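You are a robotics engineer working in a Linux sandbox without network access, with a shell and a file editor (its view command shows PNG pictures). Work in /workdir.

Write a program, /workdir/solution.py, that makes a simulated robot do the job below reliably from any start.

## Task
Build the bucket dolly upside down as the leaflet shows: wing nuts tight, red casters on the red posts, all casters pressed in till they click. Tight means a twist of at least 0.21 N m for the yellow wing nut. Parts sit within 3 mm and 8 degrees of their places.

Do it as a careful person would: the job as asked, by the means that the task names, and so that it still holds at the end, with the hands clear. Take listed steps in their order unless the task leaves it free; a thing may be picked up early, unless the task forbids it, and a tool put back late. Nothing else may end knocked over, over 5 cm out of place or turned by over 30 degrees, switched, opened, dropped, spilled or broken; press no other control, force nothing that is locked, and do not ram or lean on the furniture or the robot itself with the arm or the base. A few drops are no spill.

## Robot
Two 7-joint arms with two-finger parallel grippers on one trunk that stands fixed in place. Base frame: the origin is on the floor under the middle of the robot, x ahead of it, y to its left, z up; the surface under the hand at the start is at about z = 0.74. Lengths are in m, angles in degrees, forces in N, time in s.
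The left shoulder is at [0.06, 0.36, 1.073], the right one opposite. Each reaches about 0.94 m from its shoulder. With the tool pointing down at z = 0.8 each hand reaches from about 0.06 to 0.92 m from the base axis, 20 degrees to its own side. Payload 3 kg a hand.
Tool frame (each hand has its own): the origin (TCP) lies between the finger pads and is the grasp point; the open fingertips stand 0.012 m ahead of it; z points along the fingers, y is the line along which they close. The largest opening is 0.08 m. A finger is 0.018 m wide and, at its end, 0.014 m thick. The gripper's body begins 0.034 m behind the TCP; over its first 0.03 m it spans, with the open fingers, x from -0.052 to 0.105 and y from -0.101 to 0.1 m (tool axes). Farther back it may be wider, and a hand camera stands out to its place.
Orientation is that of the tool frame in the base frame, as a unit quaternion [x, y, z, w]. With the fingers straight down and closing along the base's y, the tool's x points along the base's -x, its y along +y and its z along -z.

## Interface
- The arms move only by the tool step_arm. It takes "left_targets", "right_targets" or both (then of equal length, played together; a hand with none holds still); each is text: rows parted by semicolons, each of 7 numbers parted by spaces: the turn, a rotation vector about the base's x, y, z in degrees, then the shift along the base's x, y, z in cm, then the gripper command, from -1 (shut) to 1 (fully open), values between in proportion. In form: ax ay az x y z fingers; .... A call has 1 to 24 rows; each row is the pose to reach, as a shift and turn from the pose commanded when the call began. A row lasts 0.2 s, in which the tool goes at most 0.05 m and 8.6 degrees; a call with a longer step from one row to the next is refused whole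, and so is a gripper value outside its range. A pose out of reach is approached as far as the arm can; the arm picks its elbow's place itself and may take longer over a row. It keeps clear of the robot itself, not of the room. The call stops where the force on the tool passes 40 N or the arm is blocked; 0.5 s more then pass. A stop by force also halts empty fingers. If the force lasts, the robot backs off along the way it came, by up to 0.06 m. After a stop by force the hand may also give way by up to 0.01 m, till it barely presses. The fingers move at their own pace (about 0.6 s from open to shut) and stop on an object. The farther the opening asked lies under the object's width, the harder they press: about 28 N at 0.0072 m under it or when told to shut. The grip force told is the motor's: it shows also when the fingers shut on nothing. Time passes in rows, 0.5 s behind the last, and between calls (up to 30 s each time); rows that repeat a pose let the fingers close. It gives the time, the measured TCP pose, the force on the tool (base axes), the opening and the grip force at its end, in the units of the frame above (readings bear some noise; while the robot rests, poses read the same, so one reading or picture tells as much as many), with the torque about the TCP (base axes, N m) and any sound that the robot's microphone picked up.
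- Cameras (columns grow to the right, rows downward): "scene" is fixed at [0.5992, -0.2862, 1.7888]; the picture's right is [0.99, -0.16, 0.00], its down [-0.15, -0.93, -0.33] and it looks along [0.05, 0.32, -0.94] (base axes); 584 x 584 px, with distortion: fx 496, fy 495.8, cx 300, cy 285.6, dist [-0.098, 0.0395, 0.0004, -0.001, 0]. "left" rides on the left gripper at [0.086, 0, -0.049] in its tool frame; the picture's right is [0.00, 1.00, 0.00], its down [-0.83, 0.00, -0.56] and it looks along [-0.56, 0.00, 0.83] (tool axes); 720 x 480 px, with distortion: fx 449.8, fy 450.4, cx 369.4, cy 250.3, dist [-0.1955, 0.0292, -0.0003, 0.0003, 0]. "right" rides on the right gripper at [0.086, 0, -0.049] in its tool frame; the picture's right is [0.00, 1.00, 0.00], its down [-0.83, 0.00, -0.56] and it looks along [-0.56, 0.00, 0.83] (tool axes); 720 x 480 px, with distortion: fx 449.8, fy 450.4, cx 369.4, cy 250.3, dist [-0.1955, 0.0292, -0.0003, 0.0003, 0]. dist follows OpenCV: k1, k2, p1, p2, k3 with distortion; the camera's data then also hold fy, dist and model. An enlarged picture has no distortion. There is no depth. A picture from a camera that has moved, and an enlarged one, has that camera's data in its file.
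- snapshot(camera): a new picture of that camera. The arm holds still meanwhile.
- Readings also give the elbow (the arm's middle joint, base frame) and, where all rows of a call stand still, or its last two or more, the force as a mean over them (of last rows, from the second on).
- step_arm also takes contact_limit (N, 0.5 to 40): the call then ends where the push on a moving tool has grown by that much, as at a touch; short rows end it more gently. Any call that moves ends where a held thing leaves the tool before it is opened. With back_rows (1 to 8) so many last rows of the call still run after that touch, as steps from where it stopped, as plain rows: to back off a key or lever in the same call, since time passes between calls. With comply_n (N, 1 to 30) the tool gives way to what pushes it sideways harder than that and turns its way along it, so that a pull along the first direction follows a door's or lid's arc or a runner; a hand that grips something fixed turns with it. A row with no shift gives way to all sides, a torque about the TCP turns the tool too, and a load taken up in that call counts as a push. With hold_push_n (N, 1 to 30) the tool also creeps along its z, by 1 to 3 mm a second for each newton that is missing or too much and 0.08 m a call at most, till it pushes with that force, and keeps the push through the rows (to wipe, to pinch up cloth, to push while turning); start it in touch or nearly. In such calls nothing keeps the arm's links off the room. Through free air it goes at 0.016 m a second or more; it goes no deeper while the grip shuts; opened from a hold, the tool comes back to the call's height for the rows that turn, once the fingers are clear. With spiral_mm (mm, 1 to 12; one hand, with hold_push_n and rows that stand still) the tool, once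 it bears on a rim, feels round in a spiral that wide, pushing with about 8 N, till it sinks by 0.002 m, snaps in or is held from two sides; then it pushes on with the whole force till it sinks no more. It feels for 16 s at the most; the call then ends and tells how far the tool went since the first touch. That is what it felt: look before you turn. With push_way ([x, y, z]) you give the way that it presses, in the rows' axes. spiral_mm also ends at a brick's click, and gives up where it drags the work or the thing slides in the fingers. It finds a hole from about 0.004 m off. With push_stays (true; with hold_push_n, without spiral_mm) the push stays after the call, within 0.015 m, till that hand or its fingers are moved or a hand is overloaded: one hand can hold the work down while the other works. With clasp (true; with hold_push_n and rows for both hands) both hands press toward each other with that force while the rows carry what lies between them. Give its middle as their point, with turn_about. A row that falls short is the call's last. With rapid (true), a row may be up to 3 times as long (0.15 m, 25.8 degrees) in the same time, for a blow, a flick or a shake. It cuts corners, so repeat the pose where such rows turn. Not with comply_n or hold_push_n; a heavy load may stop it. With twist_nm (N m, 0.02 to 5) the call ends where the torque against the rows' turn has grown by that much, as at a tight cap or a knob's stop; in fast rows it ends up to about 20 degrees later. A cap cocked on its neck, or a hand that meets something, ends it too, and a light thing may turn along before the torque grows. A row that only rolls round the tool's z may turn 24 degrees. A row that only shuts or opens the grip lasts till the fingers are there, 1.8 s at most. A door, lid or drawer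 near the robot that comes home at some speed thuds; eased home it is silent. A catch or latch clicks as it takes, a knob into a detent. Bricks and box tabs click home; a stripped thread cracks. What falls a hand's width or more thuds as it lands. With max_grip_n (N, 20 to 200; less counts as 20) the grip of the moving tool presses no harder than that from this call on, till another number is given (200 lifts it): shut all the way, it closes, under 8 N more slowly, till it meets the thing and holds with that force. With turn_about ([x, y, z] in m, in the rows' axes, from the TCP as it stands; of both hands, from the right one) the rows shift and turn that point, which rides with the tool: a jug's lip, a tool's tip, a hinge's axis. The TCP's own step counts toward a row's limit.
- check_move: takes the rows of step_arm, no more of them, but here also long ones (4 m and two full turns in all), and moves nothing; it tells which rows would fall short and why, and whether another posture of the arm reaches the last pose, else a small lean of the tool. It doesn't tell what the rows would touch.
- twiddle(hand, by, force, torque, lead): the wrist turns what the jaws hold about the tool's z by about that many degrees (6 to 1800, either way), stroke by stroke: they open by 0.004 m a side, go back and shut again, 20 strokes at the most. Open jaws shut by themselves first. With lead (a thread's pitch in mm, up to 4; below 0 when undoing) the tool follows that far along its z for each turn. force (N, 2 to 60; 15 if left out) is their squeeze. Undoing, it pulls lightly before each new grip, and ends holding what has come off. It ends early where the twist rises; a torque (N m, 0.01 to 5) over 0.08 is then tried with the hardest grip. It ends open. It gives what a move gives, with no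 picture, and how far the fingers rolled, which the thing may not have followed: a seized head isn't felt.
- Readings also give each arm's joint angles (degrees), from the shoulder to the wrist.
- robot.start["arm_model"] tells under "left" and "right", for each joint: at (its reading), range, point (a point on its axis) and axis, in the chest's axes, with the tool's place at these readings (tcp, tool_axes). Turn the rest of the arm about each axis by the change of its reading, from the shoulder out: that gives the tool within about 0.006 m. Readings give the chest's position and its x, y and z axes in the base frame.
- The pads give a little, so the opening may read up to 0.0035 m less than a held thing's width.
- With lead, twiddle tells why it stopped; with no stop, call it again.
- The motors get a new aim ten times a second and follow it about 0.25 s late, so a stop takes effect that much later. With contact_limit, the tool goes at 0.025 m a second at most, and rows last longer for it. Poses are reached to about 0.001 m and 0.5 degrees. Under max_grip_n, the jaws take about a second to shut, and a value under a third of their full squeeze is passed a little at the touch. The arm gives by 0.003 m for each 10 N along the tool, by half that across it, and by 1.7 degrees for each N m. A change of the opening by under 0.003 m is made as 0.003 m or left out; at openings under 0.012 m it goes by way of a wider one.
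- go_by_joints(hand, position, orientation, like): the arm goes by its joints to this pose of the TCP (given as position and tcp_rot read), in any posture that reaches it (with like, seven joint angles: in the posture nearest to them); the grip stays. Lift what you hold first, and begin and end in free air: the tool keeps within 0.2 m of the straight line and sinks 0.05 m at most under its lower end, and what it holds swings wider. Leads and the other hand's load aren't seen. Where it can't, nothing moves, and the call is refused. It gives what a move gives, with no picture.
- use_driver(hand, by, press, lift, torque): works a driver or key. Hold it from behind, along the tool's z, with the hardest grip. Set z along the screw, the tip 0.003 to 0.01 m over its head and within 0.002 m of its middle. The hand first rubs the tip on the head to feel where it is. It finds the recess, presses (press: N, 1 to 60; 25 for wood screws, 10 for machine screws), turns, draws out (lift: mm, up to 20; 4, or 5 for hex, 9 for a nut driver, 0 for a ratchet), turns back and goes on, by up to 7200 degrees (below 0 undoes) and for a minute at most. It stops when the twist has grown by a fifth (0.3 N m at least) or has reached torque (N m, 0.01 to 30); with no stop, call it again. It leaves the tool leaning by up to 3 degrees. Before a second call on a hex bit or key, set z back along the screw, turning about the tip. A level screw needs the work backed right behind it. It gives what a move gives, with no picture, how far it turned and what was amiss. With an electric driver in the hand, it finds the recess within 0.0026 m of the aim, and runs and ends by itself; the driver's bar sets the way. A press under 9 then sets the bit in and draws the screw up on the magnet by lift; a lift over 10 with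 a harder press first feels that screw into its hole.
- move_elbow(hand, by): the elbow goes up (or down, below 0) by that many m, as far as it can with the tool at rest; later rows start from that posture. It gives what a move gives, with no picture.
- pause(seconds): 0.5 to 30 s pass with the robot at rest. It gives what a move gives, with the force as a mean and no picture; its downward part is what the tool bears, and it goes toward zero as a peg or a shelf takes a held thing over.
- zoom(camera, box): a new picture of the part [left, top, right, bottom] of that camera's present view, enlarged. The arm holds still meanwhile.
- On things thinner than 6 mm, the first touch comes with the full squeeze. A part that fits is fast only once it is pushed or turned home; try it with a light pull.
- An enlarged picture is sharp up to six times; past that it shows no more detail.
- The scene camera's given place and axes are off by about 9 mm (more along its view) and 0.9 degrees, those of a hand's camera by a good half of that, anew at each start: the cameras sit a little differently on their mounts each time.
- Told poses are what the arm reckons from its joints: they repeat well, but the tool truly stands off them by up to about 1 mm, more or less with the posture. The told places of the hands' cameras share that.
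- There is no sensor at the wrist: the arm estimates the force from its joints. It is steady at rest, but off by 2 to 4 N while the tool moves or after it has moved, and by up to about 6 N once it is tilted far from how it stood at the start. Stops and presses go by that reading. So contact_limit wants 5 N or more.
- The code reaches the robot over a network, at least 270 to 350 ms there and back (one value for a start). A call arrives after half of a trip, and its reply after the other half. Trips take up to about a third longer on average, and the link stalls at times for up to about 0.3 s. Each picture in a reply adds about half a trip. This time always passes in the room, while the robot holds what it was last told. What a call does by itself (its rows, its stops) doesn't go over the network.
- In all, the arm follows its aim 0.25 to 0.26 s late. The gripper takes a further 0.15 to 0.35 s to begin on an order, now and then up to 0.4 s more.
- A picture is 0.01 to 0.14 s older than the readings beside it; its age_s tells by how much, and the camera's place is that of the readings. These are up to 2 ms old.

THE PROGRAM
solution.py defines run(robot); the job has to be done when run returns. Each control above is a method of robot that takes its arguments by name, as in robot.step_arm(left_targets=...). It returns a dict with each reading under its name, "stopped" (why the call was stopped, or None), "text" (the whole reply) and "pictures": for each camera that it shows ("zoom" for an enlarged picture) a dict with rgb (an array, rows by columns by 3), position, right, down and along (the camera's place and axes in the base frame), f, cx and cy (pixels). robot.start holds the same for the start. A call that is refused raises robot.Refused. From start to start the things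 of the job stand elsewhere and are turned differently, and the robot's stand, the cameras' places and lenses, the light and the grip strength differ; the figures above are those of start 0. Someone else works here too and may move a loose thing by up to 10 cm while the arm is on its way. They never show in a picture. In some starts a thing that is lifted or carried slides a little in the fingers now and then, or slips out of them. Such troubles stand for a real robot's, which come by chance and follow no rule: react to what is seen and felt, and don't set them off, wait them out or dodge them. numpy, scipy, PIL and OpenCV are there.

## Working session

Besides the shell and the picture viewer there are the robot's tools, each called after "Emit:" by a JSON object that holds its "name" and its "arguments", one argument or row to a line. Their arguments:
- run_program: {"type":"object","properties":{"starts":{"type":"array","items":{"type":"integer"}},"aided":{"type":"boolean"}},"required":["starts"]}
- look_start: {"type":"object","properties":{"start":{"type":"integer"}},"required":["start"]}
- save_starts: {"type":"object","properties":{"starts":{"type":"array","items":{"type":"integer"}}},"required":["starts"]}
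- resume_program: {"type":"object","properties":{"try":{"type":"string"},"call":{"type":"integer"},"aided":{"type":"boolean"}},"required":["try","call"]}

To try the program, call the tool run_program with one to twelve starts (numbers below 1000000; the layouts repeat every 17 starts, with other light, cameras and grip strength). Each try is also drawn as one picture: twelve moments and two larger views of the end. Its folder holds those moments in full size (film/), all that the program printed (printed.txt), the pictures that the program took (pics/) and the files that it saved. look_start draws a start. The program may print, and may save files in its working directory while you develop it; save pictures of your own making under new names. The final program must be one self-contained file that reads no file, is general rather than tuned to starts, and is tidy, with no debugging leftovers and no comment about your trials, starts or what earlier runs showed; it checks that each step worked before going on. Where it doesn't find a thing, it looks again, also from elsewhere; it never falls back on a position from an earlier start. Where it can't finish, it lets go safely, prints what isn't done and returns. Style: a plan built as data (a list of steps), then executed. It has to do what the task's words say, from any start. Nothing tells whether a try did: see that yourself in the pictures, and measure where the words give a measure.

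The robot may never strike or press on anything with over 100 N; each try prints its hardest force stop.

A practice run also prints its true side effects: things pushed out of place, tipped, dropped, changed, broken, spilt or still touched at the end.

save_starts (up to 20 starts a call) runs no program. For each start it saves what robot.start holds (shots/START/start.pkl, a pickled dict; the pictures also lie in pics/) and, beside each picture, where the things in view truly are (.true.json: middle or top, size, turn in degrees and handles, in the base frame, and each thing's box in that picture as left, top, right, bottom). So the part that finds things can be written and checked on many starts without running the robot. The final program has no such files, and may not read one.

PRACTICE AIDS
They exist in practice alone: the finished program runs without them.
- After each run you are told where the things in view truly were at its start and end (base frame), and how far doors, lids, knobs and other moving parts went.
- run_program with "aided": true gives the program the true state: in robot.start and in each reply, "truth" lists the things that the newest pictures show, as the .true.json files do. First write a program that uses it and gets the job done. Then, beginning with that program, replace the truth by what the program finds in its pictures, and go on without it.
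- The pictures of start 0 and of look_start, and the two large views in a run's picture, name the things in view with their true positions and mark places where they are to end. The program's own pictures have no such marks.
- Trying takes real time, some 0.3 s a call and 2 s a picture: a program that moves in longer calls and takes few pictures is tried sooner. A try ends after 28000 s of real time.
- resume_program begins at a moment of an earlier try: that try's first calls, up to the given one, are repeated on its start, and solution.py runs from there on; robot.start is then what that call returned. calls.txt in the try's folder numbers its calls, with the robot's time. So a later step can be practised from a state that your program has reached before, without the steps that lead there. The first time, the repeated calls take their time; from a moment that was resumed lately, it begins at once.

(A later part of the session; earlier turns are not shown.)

```bash
cd /workdir; ls -la src dev | head -70; wc -l src/*; cat src/a_geom.py src/b_shape.py
```

```text
dev:
total 36680
drwxr-xr-x 2 agent agent    4096 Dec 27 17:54 .
drwxr-xr-x 8 agent agent    4096 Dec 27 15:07 ..
-rw-r--r-- 1 agent agent    4088 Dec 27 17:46 cal014.pkl
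-rw-r--r-- 1 agent agent     440 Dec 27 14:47 cam0.pkl
-rw-r--r-- 1 agent agent    1773 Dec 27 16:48 collect.py
-rw-r--r-- 1 agent agent    2091 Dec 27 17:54 common.py
-rw-r--r-- 1 agent agent    3352 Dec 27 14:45 dims.py
-rw-r--r-- 1 agent agent    1758 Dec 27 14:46 dims2.py
-rw-r--r-- 1 agent agent    2871 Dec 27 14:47 dims3.py
-rw-r--r-- 1 agent agent     404 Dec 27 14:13 e1.py
-rw-r--r-- 1 agent agent    1917 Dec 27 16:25 e10.py
-rw-r--r-- 1 agent agent    1335 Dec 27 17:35 e11.py
-rw-r--r-- 1 agent agent    1487 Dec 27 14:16 e2.py
-rw-r--r-- 1 agent agent    2788 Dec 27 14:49 e3.py
-rw-r--r-- 1 agent agent    3641 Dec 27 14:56 e4.py
-rw-r--r-- 1 agent agent    1354 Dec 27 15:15 e5.py
-rw-r--r-- 1 agent agent     925 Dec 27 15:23 e6.py
-rw-r--r-- 1 agent agent    1297 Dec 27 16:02 e7.py
-rw-r--r-- 1 agent agent    3160 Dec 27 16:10 e8.py
-rw-r--r-- 1 agent agent     844 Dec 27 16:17 e9.py
-rw-r--r-- 1 agent agent    3282 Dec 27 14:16 mini.py
-rw-r--r-- 1 agent agent    3870 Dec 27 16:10 mini2.py
-rw-r--r-- 1 agent agent     751 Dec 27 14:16 mont.py
-rw-r--r-- 1 agent agent 3828555 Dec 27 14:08 sc0.png
-rw-r--r-- 1 agent agent 3890897 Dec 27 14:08 sc1.png
-rw-r--r-- 1 agent agent 3138075 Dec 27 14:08 sc2.png
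-rw-r--r-- 1 agent agent     360 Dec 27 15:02 short.sh
-rw-r--r-- 1 agent agent     584 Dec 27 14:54 t1.py
-rw-r--r-- 1 agent agent    1427 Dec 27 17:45 t10.py
-rw-r--r-- 1 agent agent    1759 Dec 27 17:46 t11.py
-rw-r--r-- 1 agent agent    1771 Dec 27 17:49 t12.py
-rw-r--r-- 1 agent agent    2624 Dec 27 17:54 t13.py
-rw-r--r-- 1 agent agent     944 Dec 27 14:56 t2.py
-rw-r--r-- 1 agent agent    1396 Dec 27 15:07 t3.py
-rw-r--r-- 1 agent agent     919 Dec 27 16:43 t4.py
-rw-r--r-- 1 agent agent    1020 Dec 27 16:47 t5.py
-rw-r--r-- 1 agent agent     965 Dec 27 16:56 t6.py
-rw-r--r-- 1 agent agent     447 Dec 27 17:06 t7.py
-rw-r--r-- 1 agent agent     768 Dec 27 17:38 t8.py
-rw-r--r-- 1 agent agent     312 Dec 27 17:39 t9.py
-rw-r--r-- 1 agent agent    1047 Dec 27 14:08 tab.py
-rw-r--r-- 1 agent agent 2193697 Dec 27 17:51 v.png
-rw-r--r-- 1 agent agent 2948558 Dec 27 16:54 v1.png
-rw-r--r-- 1 agent agent 2495969 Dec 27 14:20 v2.png
-rw-r--r-- 1 agent agent 3147231 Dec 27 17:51 world10.pkl
-rw-r--r-- 1 agent agent 3147231 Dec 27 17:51 world14.pkl
-rw-r--r-- 1 agent agent 3147231 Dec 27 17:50 world2.pkl
-rw-r--r-- 1 agent agent 3147231 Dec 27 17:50 world5.pkl
-rw-r--r-- 1 agent agent 3147231 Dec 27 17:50 world7.pkl
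-rw-r--r-- 1 agent agent 3147231 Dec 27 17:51 world8.pkl

src:
total 92
drwxr-xr-x 2 agent agent  4096 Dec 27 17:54 .
drwxr-xr-x 8 agent agent  4096 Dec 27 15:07 ..
-rw-r--r-- 1 agent agent  2438 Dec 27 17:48 a_geom.py
-rw-r--r-- 1 agent agent  7205 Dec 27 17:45 b_shape.py
-rw-r--r-- 1 agent agent  7612 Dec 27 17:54 c_parts.py
-rw-r--r-- 1 agent agent  4086 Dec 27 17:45 d_view.py
-rw-r--r-- 1 agent agent  5771 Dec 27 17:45 e_fit.py
-rw-r--r-- 1 agent agent  6545 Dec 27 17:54 f_search.py
-rw-r--r-- 1 agent agent  9587 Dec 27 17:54 g_arm.py
-rw-r--r-- 1 agent agent 12547 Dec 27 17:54 h_world.py
-rw-r--r-- 1 agent agent 15411 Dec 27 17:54 i_plan.py
   98 src/a_geom.py
  135 src/b_shape.py
  157 src/c_parts.py
   94 src/d_view.py
  108 src/e_fit.py
  127 src/f_search.py
  194 src/g_arm.py
  236 src/h_world.py
  256 src/i_plan.py
 1405 total
"""Builds the bucket dolly: brace, wing nuts, caster sockets and casters on the upturned base."""
import itertools
from collections import namedtuple
from dataclasses import dataclass

import cv2
import numpy as np
from scipy import ndimage
from scipy.spatial.transform import Rotation

MM = 1e-3
X, Y, Z = np.eye(3)


# ---------------------------------------------------------------- poses (4 x 4 matrices)

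def pose(rotation=None, position=(0, 0, 0)):
    out = np.eye(4)
    if rotation is not None:
        out[:3, :3] = rotation
    out[:3, 3] = position
    return out


def turn(axis, degrees):
    return Rotation.from_rotvec(np.asarray(axis, float) * degrees, degrees=True).as_matrix()


def spin(axis, degrees):
    return pose(turn(axis, degrees))


def shift(x=0.0, y=0.0, z=0.0):
    return pose(None, (x, y, z))


def inverse(p):
    return pose(p[:3, :3].T, -p[:3, :3].T @ p[:3, 3])


def apply(p, points):
    return np.asarray(points) @ p[:3, :3].T + p[:3, 3]


def small_motion(six):
    """The pose for a rotation vector (radians) followed by a shift."""
    return pose(Rotation.from_rotvec(six[:3]).as_matrix(), six[3:])


def six_of(p):
    return np.r_[Rotation.from_matrix(p[:3, :3]).as_rotvec(), p[:3, 3]]


def unit(v):
    v = np.asarray(v, float)
    return v / np.maximum(np.linalg.norm(v, axis=-1, keepdims=True), 1e-12)


def length(v):
    return float(np.linalg.norm(v))


def angle_between(a, b):
    return float(np.degrees(np.arccos(np.clip(unit(a) @ unit(b), -1, 1))))


def turn_between(a, b):
    """Degrees from one pose's orientation to another's."""
    return float(np.degrees(np.arccos(np.clip((np.sum(a[:3, :3] * b[:3, :3]) - 1) / 2, -1, 1))))


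def aligning(a, b):
    """The smallest rotation that takes direction a to direction b."""
    axis = np.cross(a, b)
    if length(axis) < 1e-9:
        axis = np.cross(a, X if abs(a[0]) < 0.9 else Y)
    return turn(unit(axis), angle_between(a, b))


def heading(v):
    return float(np.degrees(np.arctan2(v[1], v[0])))


def toward(degrees):
    return turn(Z, degrees)[:, 0]


def wrapped(degrees, period=360.0):
    return (degrees + period / 2) % period - period / 2


def blend(a, b, share):
    rotation = Rotation.from_matrix(b[:3, :3] @ a[:3, :3].T).as_rotvec() * share
    return pose(Rotation.from_rotvec(rotation).as_matrix() @ a[:3, :3], a[:3, 3] + share * (b[:3, 3] - a[:3, 3]))


def tilt(p):
    return angle_between(p[:3, 2], Z)

# ---------------------------------------------------------------- shapes made of convex solids

COLOURS = ("grey", "white", "red", "blue", "yellow", "teal")


class Solid:
    """A convex solid, given as a stack of polygons in mm. A bore only lends its rims as edges."""

    def __init__(self, rings, colour, at=None, bore=False):
        rings = np.asarray(rings, float) * MM
        self.rings = rings if at is None else apply(at, rings)
        self.colour, self.bore = COLOURS.index(colour), bore
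        v = self.rings
        onward = np.roll(v, -1, axis=1) - v
        self.sides = unit(np.cross(onward[:-1] + onward[1:], v[1:] - v[:-1]))
        self.axis = unit(np.cross(onward[0, 0], onward[0, 1]))
        self.normals = np.vstack([self.sides.reshape(-1, 3), -self.axis, self.axis])
        self.offsets = np.sum(self.normals * np.vstack([v[:-1].reshape(-1, 3), v[0, 0], v[-1, 0]]), axis=1)

    def edges(self):
        """Both ends of each edge and the normals of the two faces that meet there."""
        v, cap = self.rings, np.tile(self.axis, (1, self.rings.shape[1], 1))
        if self.bore:
            return [a.reshape(-1, 3) for a in (v[-1], np.roll(v[-1], -1, axis=0), cap, cap)]
        faces = np.vstack([-cap, self.sides, cap])
        around = v, np.roll(v, -1, axis=1), faces[:-1], faces[1:]
        upward = v[:-1], v[1:], self.sides, np.roll(self.sides, 1, axis=1)
        return [np.vstack([a.reshape(-1, 3), b.reshape(-1, 3)]) for a, b in zip(around, upward)]


def lathe(profile, colour, at=None, sides=28, bore=False):
    """A turned solid from (radius, height) pairs, bottom first."""
    a = np.arange(sides) * 2 * np.pi / sides
    swell = 2 / (1 + np.cos(np.pi / sides))
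    return Solid([np.c_[swell * r * np.cos(a), swell * r * np.sin(a), np.full(sides, h)] for r, h in profile],
                 colour, at, bore)


def bore(radius, height, colour, at=None):
    return lathe([(radius, height - 1), (radius, height)], colour, at, bore=True)


def prism(polygon, low, high, colour, at=None):
    """A counterclockwise polygon drawn out along z."""
    return Solid([[(x, y, h) for x, y in polygon] for h in (low, high)], colour, at)


def block(xs, ys, zs, colour, at=None):
    return prism([(xs[0], ys[0]), (xs[1], ys[0]), (xs[1], ys[1]), (xs[0], ys[1])], *zs, colour, at)


def sphere_points(count):
    z = 1 - (2 * np.arange(count) + 1) / count
    around = np.arange(count) * np.pi * (3 - np.sqrt(5))
    return np.c_[np.sqrt(1 - z * z) * np.cos(around), np.sqrt(1 - z * z) * np.sin(around), z]


def evenly(items, count):
    return items[np.linspace(0, len(items) - 1, count).round().astype(int)]


SIGHT_LINES = sphere_points(300)
Sight = namedtuple("Sight", "edge along face colour")


class Shape:
    """A union of convex solids, with points strewn along its edges. The first solid is its core."""

    def __init__(self, solids, spacing):
        self.solids = [s for s in solids if not s.bore]
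        self.core = solids[0].rings.mean(axis=(0, 1))
        self.sights = {}
        self.normals = np.vstack([s.normals for s in self.solids])
        self.offsets = np.concatenate([s.offsets for s in self.solids])
        self.firsts = np.cumsum([0] + [len(s.offsets) for s in self.solids[:-1]])
        self.corners = np.vstack([s.rings.reshape(-1, 3) for s in self.solids])
        self.middle = (self.corners.min(axis=0) + self.corners.max(axis=0)) / 2
        self.radius = np.linalg.norm(self.corners - self.middle, axis=1).max()
        per_solid = [s.edges() for s in solids]
        a, b, left, right = (np.vstack(column) for column in zip(*per_solid))
        owner = np.concatenate([np.full(len(e[0]), i) for i, e in enumerate(per_solid)])
        counts = np.maximum(1, np.round(np.linalg.norm(b - a, axis=1) / (spacing * MM))).astype(int)
        edge = np.repeat(np.arange(len(a)), counts)
        share = np.concatenate([(np.arange(n) + 0.5) / n for n in counts])
        points = a[edge] + share[:, None] * (b - a)[edge]
        rim = np.array([s.bore for s in solids])[owner[edge]]
        sharp = np.sum(left[edge] * right[edge], axis=1) < 0.85
        across, out = 0.3 * MM * unit(left - right)[edge], 0.3 * MM * unit(left + right)[edge]
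        flush = sharp & ((self.depth(points + across) > 0) | (self.depth(points - across) > 0))
        keep = rim | ~((flush & (self.depth(points + out) < 0)) | (self.depth(points) > 0.1 * MM))
        self.edge, self.share = edge[keep], share[keep]
        self.points, self.rim, self.sharp = points[keep], rim[keep], sharp[keep]
        self.along, self.left, self.right = unit(b - a)[self.edge], left[self.edge], right[self.edge]
        self.colour = np.array([s.colour for s in solids])[owner[self.edge]]

    def depth(self, points):
        """How far each point lies inside the shape (below zero: outside)."""
        return np.minimum.reduceat(self.offsets - points @ self.normals.T, self.firsts, axis=1).max(axis=1)

    def cast(self, origins, ways, swell=0.0):
        """After what share of its way each ray meets each solid (infinite where it doesn't)."""
        rate = ways @ self.normals.T
        t = (self.offsets + swell - origins @ self.normals.T) / np.where(np.abs(rate) < 1e-12, 1e-12, rate)
        enter = np.maximum.reduceat(np.where(rate <= -1e-12, t, 0.0), self.firsts, axis=1).clip(0)
        leave = np.minimum.reduceat(np.where(rate > -1e-12, t, np.inf), self.firsts, axis=1)
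        return np.where(leave > enter, enter, np.inf)

    def hides(self, points, eye, swell=-0.15 * MM):
        """Whether the shape lies between each point and the eye."""
        return (self.cast(points, eye - points, swell) < 1).any(axis=1)

    def seen_edges(self, eye):
        """The edge points in sight, and for outline points the direction that leads off the shape."""
        look = eye - self.points
        left, right = np.sum(self.left * look, axis=1) > 0, np.sum(self.right * look, axis=1) > 0
        index = np.flatnonzero((left != right) | (left & (self.sharp | self.rim)))
        lift = np.where(self.rim[index], 1.5 * MM, 0.0)[:, None] * self.left[index]
        index = index[~self.hides(self.points[index] + lift, eye)]
        return index, (left != right)[index, None] * unit(self.left[index] + self.right[index])

    def sight(self, line):
        """A few edge and face points that show from afar along one of SIGHT_LINES."""
        if line not in self.sights:
            way = SIGHT_LINES[line]
            index = evenly(self.seen_edges(self.middle + way)[0], 72)
            frame = aligning(Z, way)
            flat = (self.corners - self.middle) @ frame
            lattice = itertools.product(*(np.linspace(flat[:, k].min(), flat[:, k].max(), 16)[1:-1] for k in (0, 1)), [1])
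            origins = self.middle + np.array(list(lattice)) @ frame.T
            t = self.cast(origins, np.tile(-way, (len(origins), 1)))
            hit = evenly(np.flatnonzero(t.min(axis=1) < 2), 28)
            self.sights[line] = Sight(self.points[index], self.along[index], origins[hit] - t[hit].min(axis=1)[:, None] * way,
                                      np.array([self.solids[k].colour for k in t[hit].argmin(axis=1)]))
        return self.sights[line]
```

```bash
cd /workdir; cat src/c_parts.py src/d_view.py
```

```text
# ---------------------------------------------------------------- the kit (sizes in mm; z is each part's axis)

DECK = 36 * MM
POST_TOP = 66 * MM
STUD_TOP = 54.7 * MM
BRACE_ARM = 5.6 * MM
SOCKET_BODY = 25 * MM
SOCKET_HEIGHT = 32 * MM
STEM = 27 * MM
WHEEL = np.array([13, 0, 36.2]) * MM
POSTS = [shift(*135 * MM * toward(90 + 72 * k)) for k in range(5)]
POST_COLOURS = ("blue", "blue", "red", "red", "blue")
STUDS = [shift(*58 * MM * toward(90 + 120 * k)) for k in range(3)]
PEGS = [shift(x * MM, y * MM) for x, y in ((-130, 50), (-130, 0), (-130, -50), (-80, 50), (-80, 0))]
CUPS = [shift(64 * MM * k, 8 * MM) for k in range(-2, 3)]


def base_shape():
    solids = [lathe([(116.4, 0), (116.4, 35.8)], "blue", sides=60)]
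    for k, (at, colour) in enumerate(zip(POSTS, POST_COLOURS)):
        solids += [lathe([(16.8, 35.8), (16.8, 66)], colour, at, 24), bore(9.5, 64.9, colour, at),
                   lathe([(18.9, 28.6), (18.9, 35.8)], "blue", at, 20),
                   block((108, 135), (-18.9, 18.9), (28.6, 35.8), "blue", spin(Z, 90 + 72 * k)),
                   block((82, 119), (-2, 2), (35.8, 44), "blue", spin(Z, 90 + 72 * k))]
    solids += [lathe([(2.4, 35.8), (2.4, 54), (1.8, 54.6)], "grey", at, 12) for at in STUDS]
    return Shape(solids, 3)


def brace_shape():
    solids = [lathe([(18, 0), (18, 21), (16, 23)], "grey")]
    for k, at in enumerate(STUDS):
        solids += [block((8, 58), (-7.7, 7.7), (0, 5.6), "grey", spin(Z, 90 + 120 * k)),
                   lathe([(11.6, 0), (11.6, 5.6)], "grey", at, 24), bore(3.7, 5.6, "grey", at)]
    return Shape(solids, 2)


def nut_shape():
    wing = [(6.5, 1.7), (10.9, 1.7), (15, 8.7), (15, 18.3), (9, 18.3), (6.5, 12.3)]
    solids = [lathe([(8, 0), (8, 12.2)], "yellow"), bore(3.35, 12.3, "yellow")]
    return Shape(solids + [prism(wing, -1.95, 1.95, "yellow", spin(Z, a) @ spin(X, 90)) for a in (0, 180)], 1)


def socket_shape():
    return Shape([lathe([(8.3, 0), (9, 0.8), (9, 25)], "white"), lathe([(13, 25), (13, 31.8)], "white"),
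                  bore(5.5, 30.9, "white")], 1.3)


def caster_shape(colour):
    axle = shift(*WHEEL) @ spin(X, 90)
    plate = [(-12.8, 8.2), (15, 8.2), (21, 37.1), (17.1, 42.9), (8.9, 42.9), (5.2, 37.1)]
    return Shape([lathe([(21, -10), (25, -6), (25, 6), (21, 10)], colour, axle, 32),
                  lathe([(3.6, -27), (5, -25.5), (5, 0)], "grey", sides=14), lathe([(16, 0), (16, 8.2)], "grey"),
                  lathe([(3.6, -15), (3.6, 15)], "grey", axle, 10),
                  prism(plate, 11.6, 14, "grey", spin(X, 90)), prism(plate, -14, -11.6, "grey", spin(X, 90))], 2)


def tray_shape(long, wide, colour, fittings):
    walls = [block((2 - a, a - 2), (b - 2.3, b), (0, 12), colour, spin(Z, angle))
             for angle, (a, b) in zip((0, 90, 180, 270), 2 * [(long / 2, wide / 2), (wide / 2, long / 2)])]
    floor = block((2.3 - long / 2, long / 2 - 2.3), (2.3 - wide / 2, wide / 2 - 2.3), (0, 4), colour)
    return Shape([floor] + walls + fittings, 4)


def socket_tray_shape():
    return tray_shape(319.5, 169.5, "grey", [lathe([(4, 4), (4, 15)], "grey", at, 12) for at in PEGS])


def caster_tray_shape():
    cups = [(lathe([(11.7, 4), (11.7, 34)], "teal", at, 20), bore(5.7, 34, "teal", at)) for at in CUPS]
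    return tray_shape(319.5, 109.5, "teal", list(itertools.chain(*cups)))


SHAPES = {"base": base_shape(), "socket tray": socket_tray_shape(), "caster tray": caster_tray_shape(),
          "brace": brace_shape(), "nut": nut_shape(), "socket": socket_shape(),
          "red caster": caster_shape("red"), "grey caster": caster_shape("grey")}


@dataclass(eq=False)
class Seat:
    """A place that takes a part. The heights count from where the part ends."""
    name: str
    kind: str
    at: np.ndarray
    turns: tuple
    mouth: float
    rests_at: float
    let_go_at: float


ANY_TURN = tuple(range(0, 360, 15))
BRACE_SEATS = [Seat("the brace", "brace", shift(z=DECK), (0, 120, 240), 19 * MM, 0, 3 * MM)]
NUT_SEATS = [Seat(f"wing nut {k + 1}", "nut", at @ shift(z=DECK + BRACE_ARM), ANY_TURN[:12], 13 * MM, 6.5 * MM, 7.5 * MM)
             for k, at in enumerate(STUDS)]
SOCKET_SEATS = [Seat(f"socket {k + 1}", "socket", at @ shift(z=42.3 * MM), (0,), 24 * MM, 0, 9 * MM)
                for k, at in enumerate(POSTS)]
CASTER_SEATS = [Seat(f"caster {k + 1}", "red caster" if colour == "red" else "grey caster", at @ shift(z=75 * MM),
                     ANY_TURN, 26.5 * MM, 1.5 * MM, 10 * MM) for k, (at, colour) in enumerate(zip(POSTS, POST_COLOURS))]
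CUP_SEATS = [Seat("a cup", "", at @ shift(z=34 * MM), ANY_TURN, 27 * MM, 0, 10 * MM) for at in CUPS]
OPEN_FLOOR = Seat("a free spot", "", np.eye(4), (0,), 0, 0, 2 * MM)

DOWN = np.diag([-1.0, 1.0, -1.0])
Grasp = namedtuple("Grasp", "at width cost")
Kind = namedtuple("Kind", "count rests tumbled set_down symmetries grasps")


def grasps(point, width, closings, pitches, back, cost=0.0, within=np.eye(4)):
    """Tool poses on a part: closing along its y turned by each closing, pitched about that line, from both sides."""
    rotations = [turn(Z, closing + side) @ turn(Y, pitch) @ DOWN
                 for closing, side, pitch in itertools.product(closings, (0, 180), pitches)]
    return [Grasp(within @ pose(r, (np.array(point) - back * r[:, 2]) * MM), width * MM, cost) for r in rotations]


def lying(tilts, rolls):
    """Ways to lie, each with the turn about the vertical after which it looks the same."""
    return [(turn(X, angle) @ turn(Z, roll), 360) for angle in tilts for roll in rolls]


def either_way(*angles):
    return sorted({sign * angle for angle in angles for sign in (-1, 1)})


def caster_kind(count):
    by_axle = grasps((9, 0, 33), 30, [0], either_way(0, 10, 20, 30, 45, 60, 75, 90, 105), 3)
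    by_tread = [grasp for about in either_way(0, 20, 40) for grasp in
                grasps((0, 0, 0), 50, [90], either_way(35, 40, 45, 50, 60, 75, 90, 105, 120, 135), 4,
                       0.3 + abs(about) / 60, shift(*WHEEL) @ spin(Y, about))]
    by_stem = grasps((0, 0, -13), 10, range(0, 180, 30), either_way(60, 75, 90, 105, 120, 135), 4, 1.5)
    rests = lying([0], [0]) + lying((80, 96, 114), either_way(0, 25, 55, 90, 125, 155) + [180])
    return Kind(count, rests, lying((50, 140), range(0, 360, 45)), [turn(X, 90), turn(X, -90)], [0],
                by_axle + by_tread + by_stem)


def nut_kind():
    pitches = either_way(0, 10, 20, 30, 45, 60, 75, 90, 110, 130, 150, 165) + [180]
    holds = [grasp for back in (8, 10, 12.5) for grasp in
             grasps((0, 0, 9), 16, [0], pitches, back, (back - 8) / 6) + grasps((0, 0, 12), 30, [90], pitches, back, back / 6)]
    return Kind(3, [(np.eye(3), 180)], lying((45, 70, 90, 115, 140, 175), range(0, 180, 30)),
                [np.eye(3), turn(X, 90)], [0, 180], holds)


def socket_kind():
    pitches = either_way(0, 10, 20, 30, 40, 47, 60, 75, 90, 110, 130, 140, 160) + [180]
    by_flange = grasps((0, 0, 28), 26, [0], pitches, 7)
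    by_body = grasps((0, 0, 10), 18, [0], [p for p in pitches if abs(p) >= 90], 7, 0.5)
    return Kind(5, [(np.eye(3), 1)], lying((81, 100), [0]) + [(turn(X, 180), 1)], [np.eye(3), turn(X, 81)],
                ANY_TURN, by_flange + by_body)


def brace_kind():
    by_hub = grasps((0, 0, 18), 36, range(0, 180, 15), either_way(0, 10, 20, 30, 40), 4)
    return Kind(1, [(np.eye(3), 120)], lying((12,), range(0, 120, 30)), [np.eye(3)], [0], by_hub)


KINDS = {"brace": brace_kind(), "socket": socket_kind(), "nut": nut_kind(),
         "red caster": caster_kind(2), "grey caster": caster_kind(3)}
PINCHES = grasps((11, 0, 50), 20, [0], either_way(0, 8, 16, 24, 32), 6.5)

# ---------------------------------------------------------------- pictures

def soft(value, width):
    return np.clip(0.5 + value / (2 * width), 0, 1)


class View:
    """One picture with its camera. The mount is the camera's true place within its told one."""

    def __init__(self, picture, camera):
        self.camera = camera
        axes = Rotation.from_matrix(np.array([picture[k] for k in ("right", "down", "along")]).T).as_matrix()
        self.told = pose(axes, picture["position"])
        self.f = np.array([picture["f"], picture.get("fy", picture["f"])])
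        self.centre = np.array([picture["cx"], picture["cy"]]) - 0.5
        self.dist = np.array(picture.get("dist", np.zeros(5)), float)
        self.rgb = np.asarray(picture["rgb"])
        self.size = np.array(self.rgb.shape[1::-1])
        self.smooth = cv2.GaussianBlur(self.rgb.astype(np.float32), (0, 0), 0.8)
        self.blockers = []
        self._colours = None

    @property
    def place(self):
        return self.told @ self.camera.mount

    @property
    def eye(self):
        return self.place[:3, 3]

    def pixels_of_local(self, q):
        xy = q[..., :2] / np.maximum(q[..., 2:], 1e-3)
        x, y = xy[..., 0], xy[..., 1]
        r2 = np.minimum(x * x + y * y, 2.0)
        k1, k2, p1, p2, k3 = self.dist
        gain = 1 + r2 * (k1 + r2 * (k2 + r2 * k3))
        bent = np.stack([x * gain + 2 * p1 * x * y + p2 * (r2 + 2 * x * x),
                         y * gain + p1 * (r2 + 2 * y * y) + 2 * p2 * x * y], axis=-1)
        return bent * self.f + self.centre

    def pixels(self, points):
        return self.pixels_of_local(apply(inverse(self.place), points))

    def rays(self, pixels):
        matrix = np.array([[self.f[0], 0, self.centre[0]], [0, self.f[1], self.centre[1]], [0, 0, 1]])
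        xy = cv2.undistortPointsIter(np.asarray(pixels, float).reshape(-1, 1, 2), matrix, self.dist, None, None,
                                     (cv2.TERM_CRITERIA_COUNT, 30, 0)).reshape(-1, 2)
        return unit(np.c_[xy, np.ones(len(xy))]) @ self.place[:3, :3].T

    def on_level(self, pixels, height):
        rays = self.rays(pixels)
        return self.eye + rays * ((height - self.eye[2]) / np.minimum(rays[:, 2], -1e-3))[:, None]

    def inside(self, pixels, border=2):
        return np.all((pixels >= border) & (pixels <= self.size - 1 - border), axis=-1)

    def shows(self, points):
        """Which points no blocker hides."""
        free = np.ones(len(points), bool)
        for shape, at in self.blockers:
            free[free] = ~shape.hides(apply(inverse(at), points[free]), apply(inverse(at), self.eye), 1.5 * MM)
        return free

    def pixel_size(self, point):
        return length(point - self.eye) / self.f[0]

    @property
    def colours(self):
        """For each pixel, how much it looks like each of COLOURS (0 to 1)."""
        if self._colours is None:
            r, g, b = np.log(self.smooth * self.camera.balance.astype(np.float32) + 10).transpose(2, 0, 1)
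            warm, cool = r - g, b - g
            neutral = soft(0.15 - np.abs(warm), 0.05) * soft(cool + 0.2, 0.06) * soft(0.2 - cool, 0.05)
            maps = dict(grey=neutral, white=neutral,
                        red=soft(warm - 0.52, 0.1) * soft(cool + 0.4, 0.1),
                        blue=soft(cool - 0.27, 0.08) * soft(-warm - 0.02, 0.1),
                        yellow=soft(-cool - 0.72, 0.12) * soft(0.42 - warm, 0.08),
                        teal=soft(-warm - 0.3, 0.1) * soft(0.18 - cool, 0.06))
            self._colours = np.dstack([maps[name] for name in COLOURS])
        return self._colours


def sample(image, pixels):
    """Bilinear values of an image at a (rows, columns, 2) array of pixels."""
    pixels = np.asarray(pixels, np.float32)
    return cv2.remap(image, pixels[..., 0], pixels[..., 1], cv2.INTER_LINEAR, borderMode=cv2.BORDER_REPLICATE)


def nearest(image, pixels):
    u = np.clip(np.rint(pixels[..., 0]), 0, image.shape[1] - 1).astype(int)
    v = np.clip(np.rint(pixels[..., 1]), 0, image.shape[0] - 1).astype(int)
    return image[v, u]
```

```bash
cd /workdir; cat src/e_fit.py src/f_search.py
```

```text
# ---------------------------------------------------------------- fitting shapes to the edges in pictures

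Edges = namedtuple("Edges", "view index normal found weight in_frame")


def find_edges(view, shape, at, reach):
    """Looks across each visible edge of the shape, within reach (m), for its match in the picture."""
    index, outward = shape.seen_edges(apply(inverse(at), view.eye))
    points = apply(at, shape.points[index])
    pixels = view.pixels(points)
    keep = view.inside(pixels, 3)
    in_frame = keep.sum()
    keep[keep] = view.shows(points[keep])
    if keep.sum() < 8:
        return None
    index, outward, points, pixels = index[keep], outward[keep], points[keep], pixels[keep]
    step = view.pixels(points + 0.2 * MM * shape.along[index] @ at[:3, :3].T) - pixels
    along = unit(step)
    normal = np.c_[along[:, 1], -along[:, 0]]
    off = np.sum((view.pixels(points + 0.2 * MM * outward @ at[:3, :3].T) - pixels) * normal, axis=1)
    normal[off < 0] *= -1
    size = view.pixel_size(points.mean(axis=0))
    span = float(np.clip(reach / size, 1.6, 40))
    offsets = np.arange(-int(span) - 3, int(span) + 4)
    line = pixels[:, None] + offsets[None, :, None] * normal[:, None]
    profile = sum(sample(view.smooth, line + k * along[:, None]) for k in (-1.5, 0, 1.5)) / 3
    change = np.linalg.norm(profile[:, 2:] - profile[:, :-2], axis=2)
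    strength = change / (0.5 * profile[:, 1:-1].mean(axis=2) + 60)
    peak = (change[:, 1:-1] >= change[:, :-2]) & (change[:, 1:-1] > change[:, 2:])
    middle = offsets[2:-2]
    own = nearest(view.colours, line[:, :-4])[np.arange(len(index)), :, shape.colour[index]]
    fitting = np.where(outward.any(axis=1)[:, None], 0.35 + 0.65 * own, 1.0)
    merit = peak * np.sqrt(strength[:, 1:-1]) * fitting * np.exp(-0.5 * (middle / (0.7 * span)) ** 2)
    row, best = np.arange(len(index)), merit.argmax(axis=1)
    before, top, after = (change[row, best + k] for k in range(3))
    fine = np.clip(0.5 * (before - after) / np.minimum(before - 2 * top + after, -1e-6), -0.5, 0.5)
    weight = peak[row, best] * np.clip((strength[row, best + 1] - 0.03) / 0.12, 0, 1) * fitting[row, best]
    foreshortening = np.clip(np.linalg.norm(step, axis=1) * size / (0.2 * MM), 0, 1)
    return Edges(view, index, normal, pixels + (middle[best] + fine)[:, None] * normal,
                 np.c_[weight * foreshortening, foreshortening], in_frame)


def edge_misses(edges, points, at):
    """Pixels from each model edge to its match, and their slopes for moves of the thing and of the camera."""
    view = edges.view
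    to_camera = inverse(view.place) @ at
    local = apply(to_camera, points)
    pixels = view.pixels_of_local(local)
    slope = np.stack([np.sum((view.pixels_of_local(local + 1e-5 * axis) - pixels) * edges.normal, axis=1)
                      for axis in np.eye(3)], axis=1) / 1e-5
    own = slope @ to_camera[:3, :3]
    return (np.sum((edges.found - pixels) * edges.normal, axis=1),
            np.c_[np.cross(points, own), own], -np.c_[np.cross(local, slope), slope])


def spread(turn_degrees, shift_mm):
    """How far a pose may be off, about and along each axis."""
    return np.r_[np.radians(turn_degrees) * np.ones(3), np.asarray(shift_mm) * MM * np.ones(3)]


UPRIGHT = spread((0.02, 0.02, 60), 50)
FIXED = spread(0.005, 0.01)
ARM_ERROR = spread(0.06, 0.3)
MOUNT_ERROR = spread(0.8, 8)


def fit(shape, at, views, reaches, doubt, axes=None, calibrate=None):
    """Moves the shape onto the edges in the views; with calibrate, that camera's mount is fitted too.

    The doubt holds for the shape's middle, in the given axes (else the base frame's)."""
    frame = expected = pose(axes, apply(at, shape.middle))
    within = inverse(frame) @ at
    points = apply(within, shape.points)
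    prior = np.r_[doubt, MOUNT_ERROR] ** -2.0
    for reach in reaches:
        matches = [e for e in (find_edges(v, shape, frame @ within, reach * MM) for v in views) if e is not None]
        for _ in range(3):
            normal = np.diag(prior)
            pull = -prior * np.r_[six_of(inverse(expected) @ frame), six_of(calibrate.mount if calibrate else pose())]
            for edges in matches:
                miss, by_thing, by_camera = edge_misses(edges, points[edges.index], frame)
                scale = max(0.8, 0.35 * reach * MM / edges.view.pixel_size(frame[:3, 3]))
                weight = edges.weight[:, 0] / (1 + (miss / scale) ** 2) ** 2 / (2 * scale) ** 2
                slopes = np.c_[by_thing, by_camera * (edges.view.camera is calibrate), by_camera]
                h, g = slopes.T @ (slopes * weight[:, None]), slopes.T @ (weight * miss)
                gain = h[:12, 12:] @ np.linalg.inv(h[12:, 12:] + np.diag(edges.view.camera.shake ** -2.0))
                normal += h[:12, :12] - gain @ h[12:, :12]
                pull += g[:12] - gain @ g[12:]
            step = np.linalg.solve(normal, pull)
            frame = frame @ small_motion(step[:6])
            if calibrate:
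                calibrate.mount = calibrate.mount @ small_motion(step[6:])
    return frame @ within


def match_quality(shape, at, views, tolerance=0.6):
    """The share of the shape's visible edges that the pictures show within the tolerance (mm)."""
    met = seen = 0.0
    for view in views:
        size = view.pixel_size(at[:3, 3])
        limit = max(0.9, tolerance * MM / size)
        edges = find_edges(view, shape, at, 2 * limit * size)
        if edges is not None:
            miss = edge_misses(edges, shape.points[edges.index], at)[0]
            met += np.sum(np.minimum(2 * edges.weight[:, 0], edges.weight[:, 1]) * np.exp(-0.5 * (miss / limit) ** 2))
            seen += max(edges.weight[:, 1].sum(), 0.4 * edges.in_frame)
    return met / seen if seen > 15 else 0.0


# ---------------------------------------------------------------- searching a picture for a shape

class Grid:
    """Square cells on a level, indexed by x and y."""

    def __init__(self, low, high, step):
        self.low, self.step = np.array(low[:2], float), step
        self.size = tuple(np.ceil((np.array(high[:2]) - self.low) / step).astype(int) + 1)

    def cells(self, points):
        index = np.rint((points[..., :2] - self.low) / self.step).astype(int)
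        return np.clip(index[..., 0], 0, self.size[0] - 1), np.clip(index[..., 1], 0, self.size[1] - 1)

    def points(self, height):
        x, y = np.meshgrid(*(self.low[k] + self.step * np.arange(self.size[k]) for k in (0, 1)), indexing="ij")
        return np.dstack([x, y, np.full(x.shape, height)])

    def disc(self, radius):
        return cv2.getStructuringElement(cv2.MORPH_ELLIPSE, (2 * int(round(radius / self.step)) + 1,) * 2)


TABLE = 0.74
ROOM = Grid((0.2, -0.95), (1.3, 0.95), 2 * MM)
SLANTS = 8


def edge_responses(picture):
    """For each of SLANTS directions, how well an edge that runs that way shows at or beside each cell."""
    slopes = [cv2.Sobel(picture, cv2.CV_32F, *order, scale=0.25) for order in ((0, 1), (1, 0))]
    strongest = np.argmax(slopes[0] ** 2 + slopes[1] ** 2, axis=2)[..., None]
    dx, dy = (np.take_along_axis(slope, strongest, axis=2)[..., 0] for slope in slopes)
    strength = np.clip((np.hypot(dx, dy) / (0.5 * picture.mean(axis=2) + 60) - 0.03) / 0.14, 0, 1)
    across = np.arctan2(dy, dx)
    sharp = [np.float32(strength * np.sin(across - np.pi * k / SLANTS) ** 4) for k in range(SLANTS)]
    return np.array([0.5 * (s + cv2.dilate(s, np.ones((3, 3)))) for s in sharp])


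def on_plane(points, eye, level):
    return eye + (points - eye) * ((level - eye[2]) / (points[..., 2:] - eye[2]))


def templates(shape, rotations, cores, eye, level, grid):
    """For the shape at each pose, which map to read at which cell beside its core's: edges, then faces."""
    lines = np.argmax(np.einsum("tij,ti->tj", rotations, eye - cores) @ SIGHT_LINES.T, axis=1)
    used, which = np.unique(lines, return_inverse=True)
    edge, along, face, colour = (np.array(column)[which] for column in zip(*(shape.sight(k) for k in used)))
    turned = rotations.transpose(0, 2, 1)
    edge, face = ((points - shape.core) @ turned + cores[:, None] for points in (edge, face))
    run = on_plane(edge + MM * along @ turned, eye, level) - on_plane(edge, eye, level)
    slant = np.rint(np.arctan2(run[..., 1], run[..., 0]) * SLANTS / np.pi).astype(int) % SLANTS
    centre = on_plane(cores[:1], eye, level)

    def flat_index(layer, points):
        offset = np.rint((on_plane(points, eye, level) - centre) / grid.step).astype(int)
        return (layer * grid.size[0] + offset[..., 0]) * grid.size[1] + offset[..., 1]

    return flat_index(slant, edge), flat_index(SLANTS + colour, face)


def grouped(cells, side):
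    """The cells' indices, square by square."""
    squares = (cells // max(side, 4)) @ (10000, 1)
    return [np.flatnonzero(squares == square) for square in np.unique(squares)]


def candidates(view, shape, rests, floor, centre, span, free, table, count):
    """The likeliest poses of the shape within span of the centre, resting on the floor in one of these ways.

    Its core must lie on a free cell of the room, and what shows beside the table counts for little."""
    step = float(np.clip(shape.radius / 25, MM, 4 * MM))
    rotations = np.array([turn(Z, yaw) @ rest for rest, period in rests
                          for yaw in np.arange(0, period, np.degrees(3 * step / shape.radius))])
    heights = floor - ((shape.corners - shape.core) @ rotations[:, 2].T).min(axis=0)
    level, border = float(np.median(heights)), 2.5 * shape.radius
    grid = Grid(centre - span - border, centre + span + border, step)
    points = grid.points(level)
    pixels = view.pixels(points)
    framed = view.inside(pixels) * (0.3 + 0.7 * table[ROOM.cells(on_plane(points, view.eye, TABLE))])
    blur = max(0.4 * step / view.pixel_size(centre), 0.1)
    picture = sample(cv2.GaussianBlur(view.smooth, (0, 0), blur), pixels)
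    maps = np.float32(np.vstack([edge_responses(picture), nearest(view.colours, pixels).transpose(2, 0, 1)]) * framed)
    window = (int(0.6 * shape.radius / step),) * 2
    likely = ((cv2.blur(maps[SLANTS + shape.solids[0].colour], window) > 0.3) & (free[ROOM.cells(points)] > 0)
              & (cv2.blur(maps[:SLANTS].max(axis=0), (2 * window[0],) * 2) > 0.06)
              & (np.abs(points - centre)[..., :2].max(axis=2) < span))
    cells = np.argwhere(likely)
    if len(rotations) > 400:
        cells = cells[cells.sum(axis=1) % 2 == 0]
    scored = []
    for patch in grouped(cells, 0.07 * length(view.eye - centre) / step):
        spots, flat = points[tuple(cells[patch].T)], cells[patch] @ (grid.size[1], 1)
        cores = on_plane(spots.mean(axis=0), view.eye, heights[:, None])
        edges, faces = (sum(maps.take(column[:, None] + flat, mode="clip") for column in index.T) / index.shape[1]
                        for index in templates(shape, rotations, cores, view.eye, level, grid))
        scores = edges * (0.2 + 0.8 * faces)
        for part in grouped(cells[patch], shape.radius / step):
            for best in np.argsort(-scores[:, part].max(axis=1))[:20]:
                k = part[scores[best, part].argmax()]
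                scored.append((scores[best, k], on_plane(spots[k], view.eye, heights[best]), rotations[best]))
    chosen = []
    for _, core, rotation in sorted(scored, key=lambda entry: -entry[0]):
        at = pose(rotation, core - rotation @ shape.core)
        near = [p for p in chosen if length(apply(p, shape.core) - core) < 0.4 * shape.radius]
        if len(near) < 4 and all(turn_between(p, at) > 25 for p in near):
            chosen.append(at)
        if len(chosen) == count:
            break
    return chosen


def sight_of(shape, at, view):
    return shape.sight(int(np.argmax(SIGHT_LINES @ (apply(inverse(at), view.eye) - shape.middle))))


def colour_match(shape, at, view):
    """How much the shape's faces have their own colours in the picture."""
    sight = sight_of(shape, at, view)
    points = apply(at, sight.face)
    pixels = view.pixels(points)
    keep = view.inside(pixels) & view.shows(points)
    return float(nearest(view.colours, pixels)[keep, sight.colour[keep]].mean()) if keep.sum() > 2 else 0.8


def likeness(shape, at, view):
    return match_quality(shape, at, [view]) * min(1.0, 0.3 + colour_match(shape, at, view))
```

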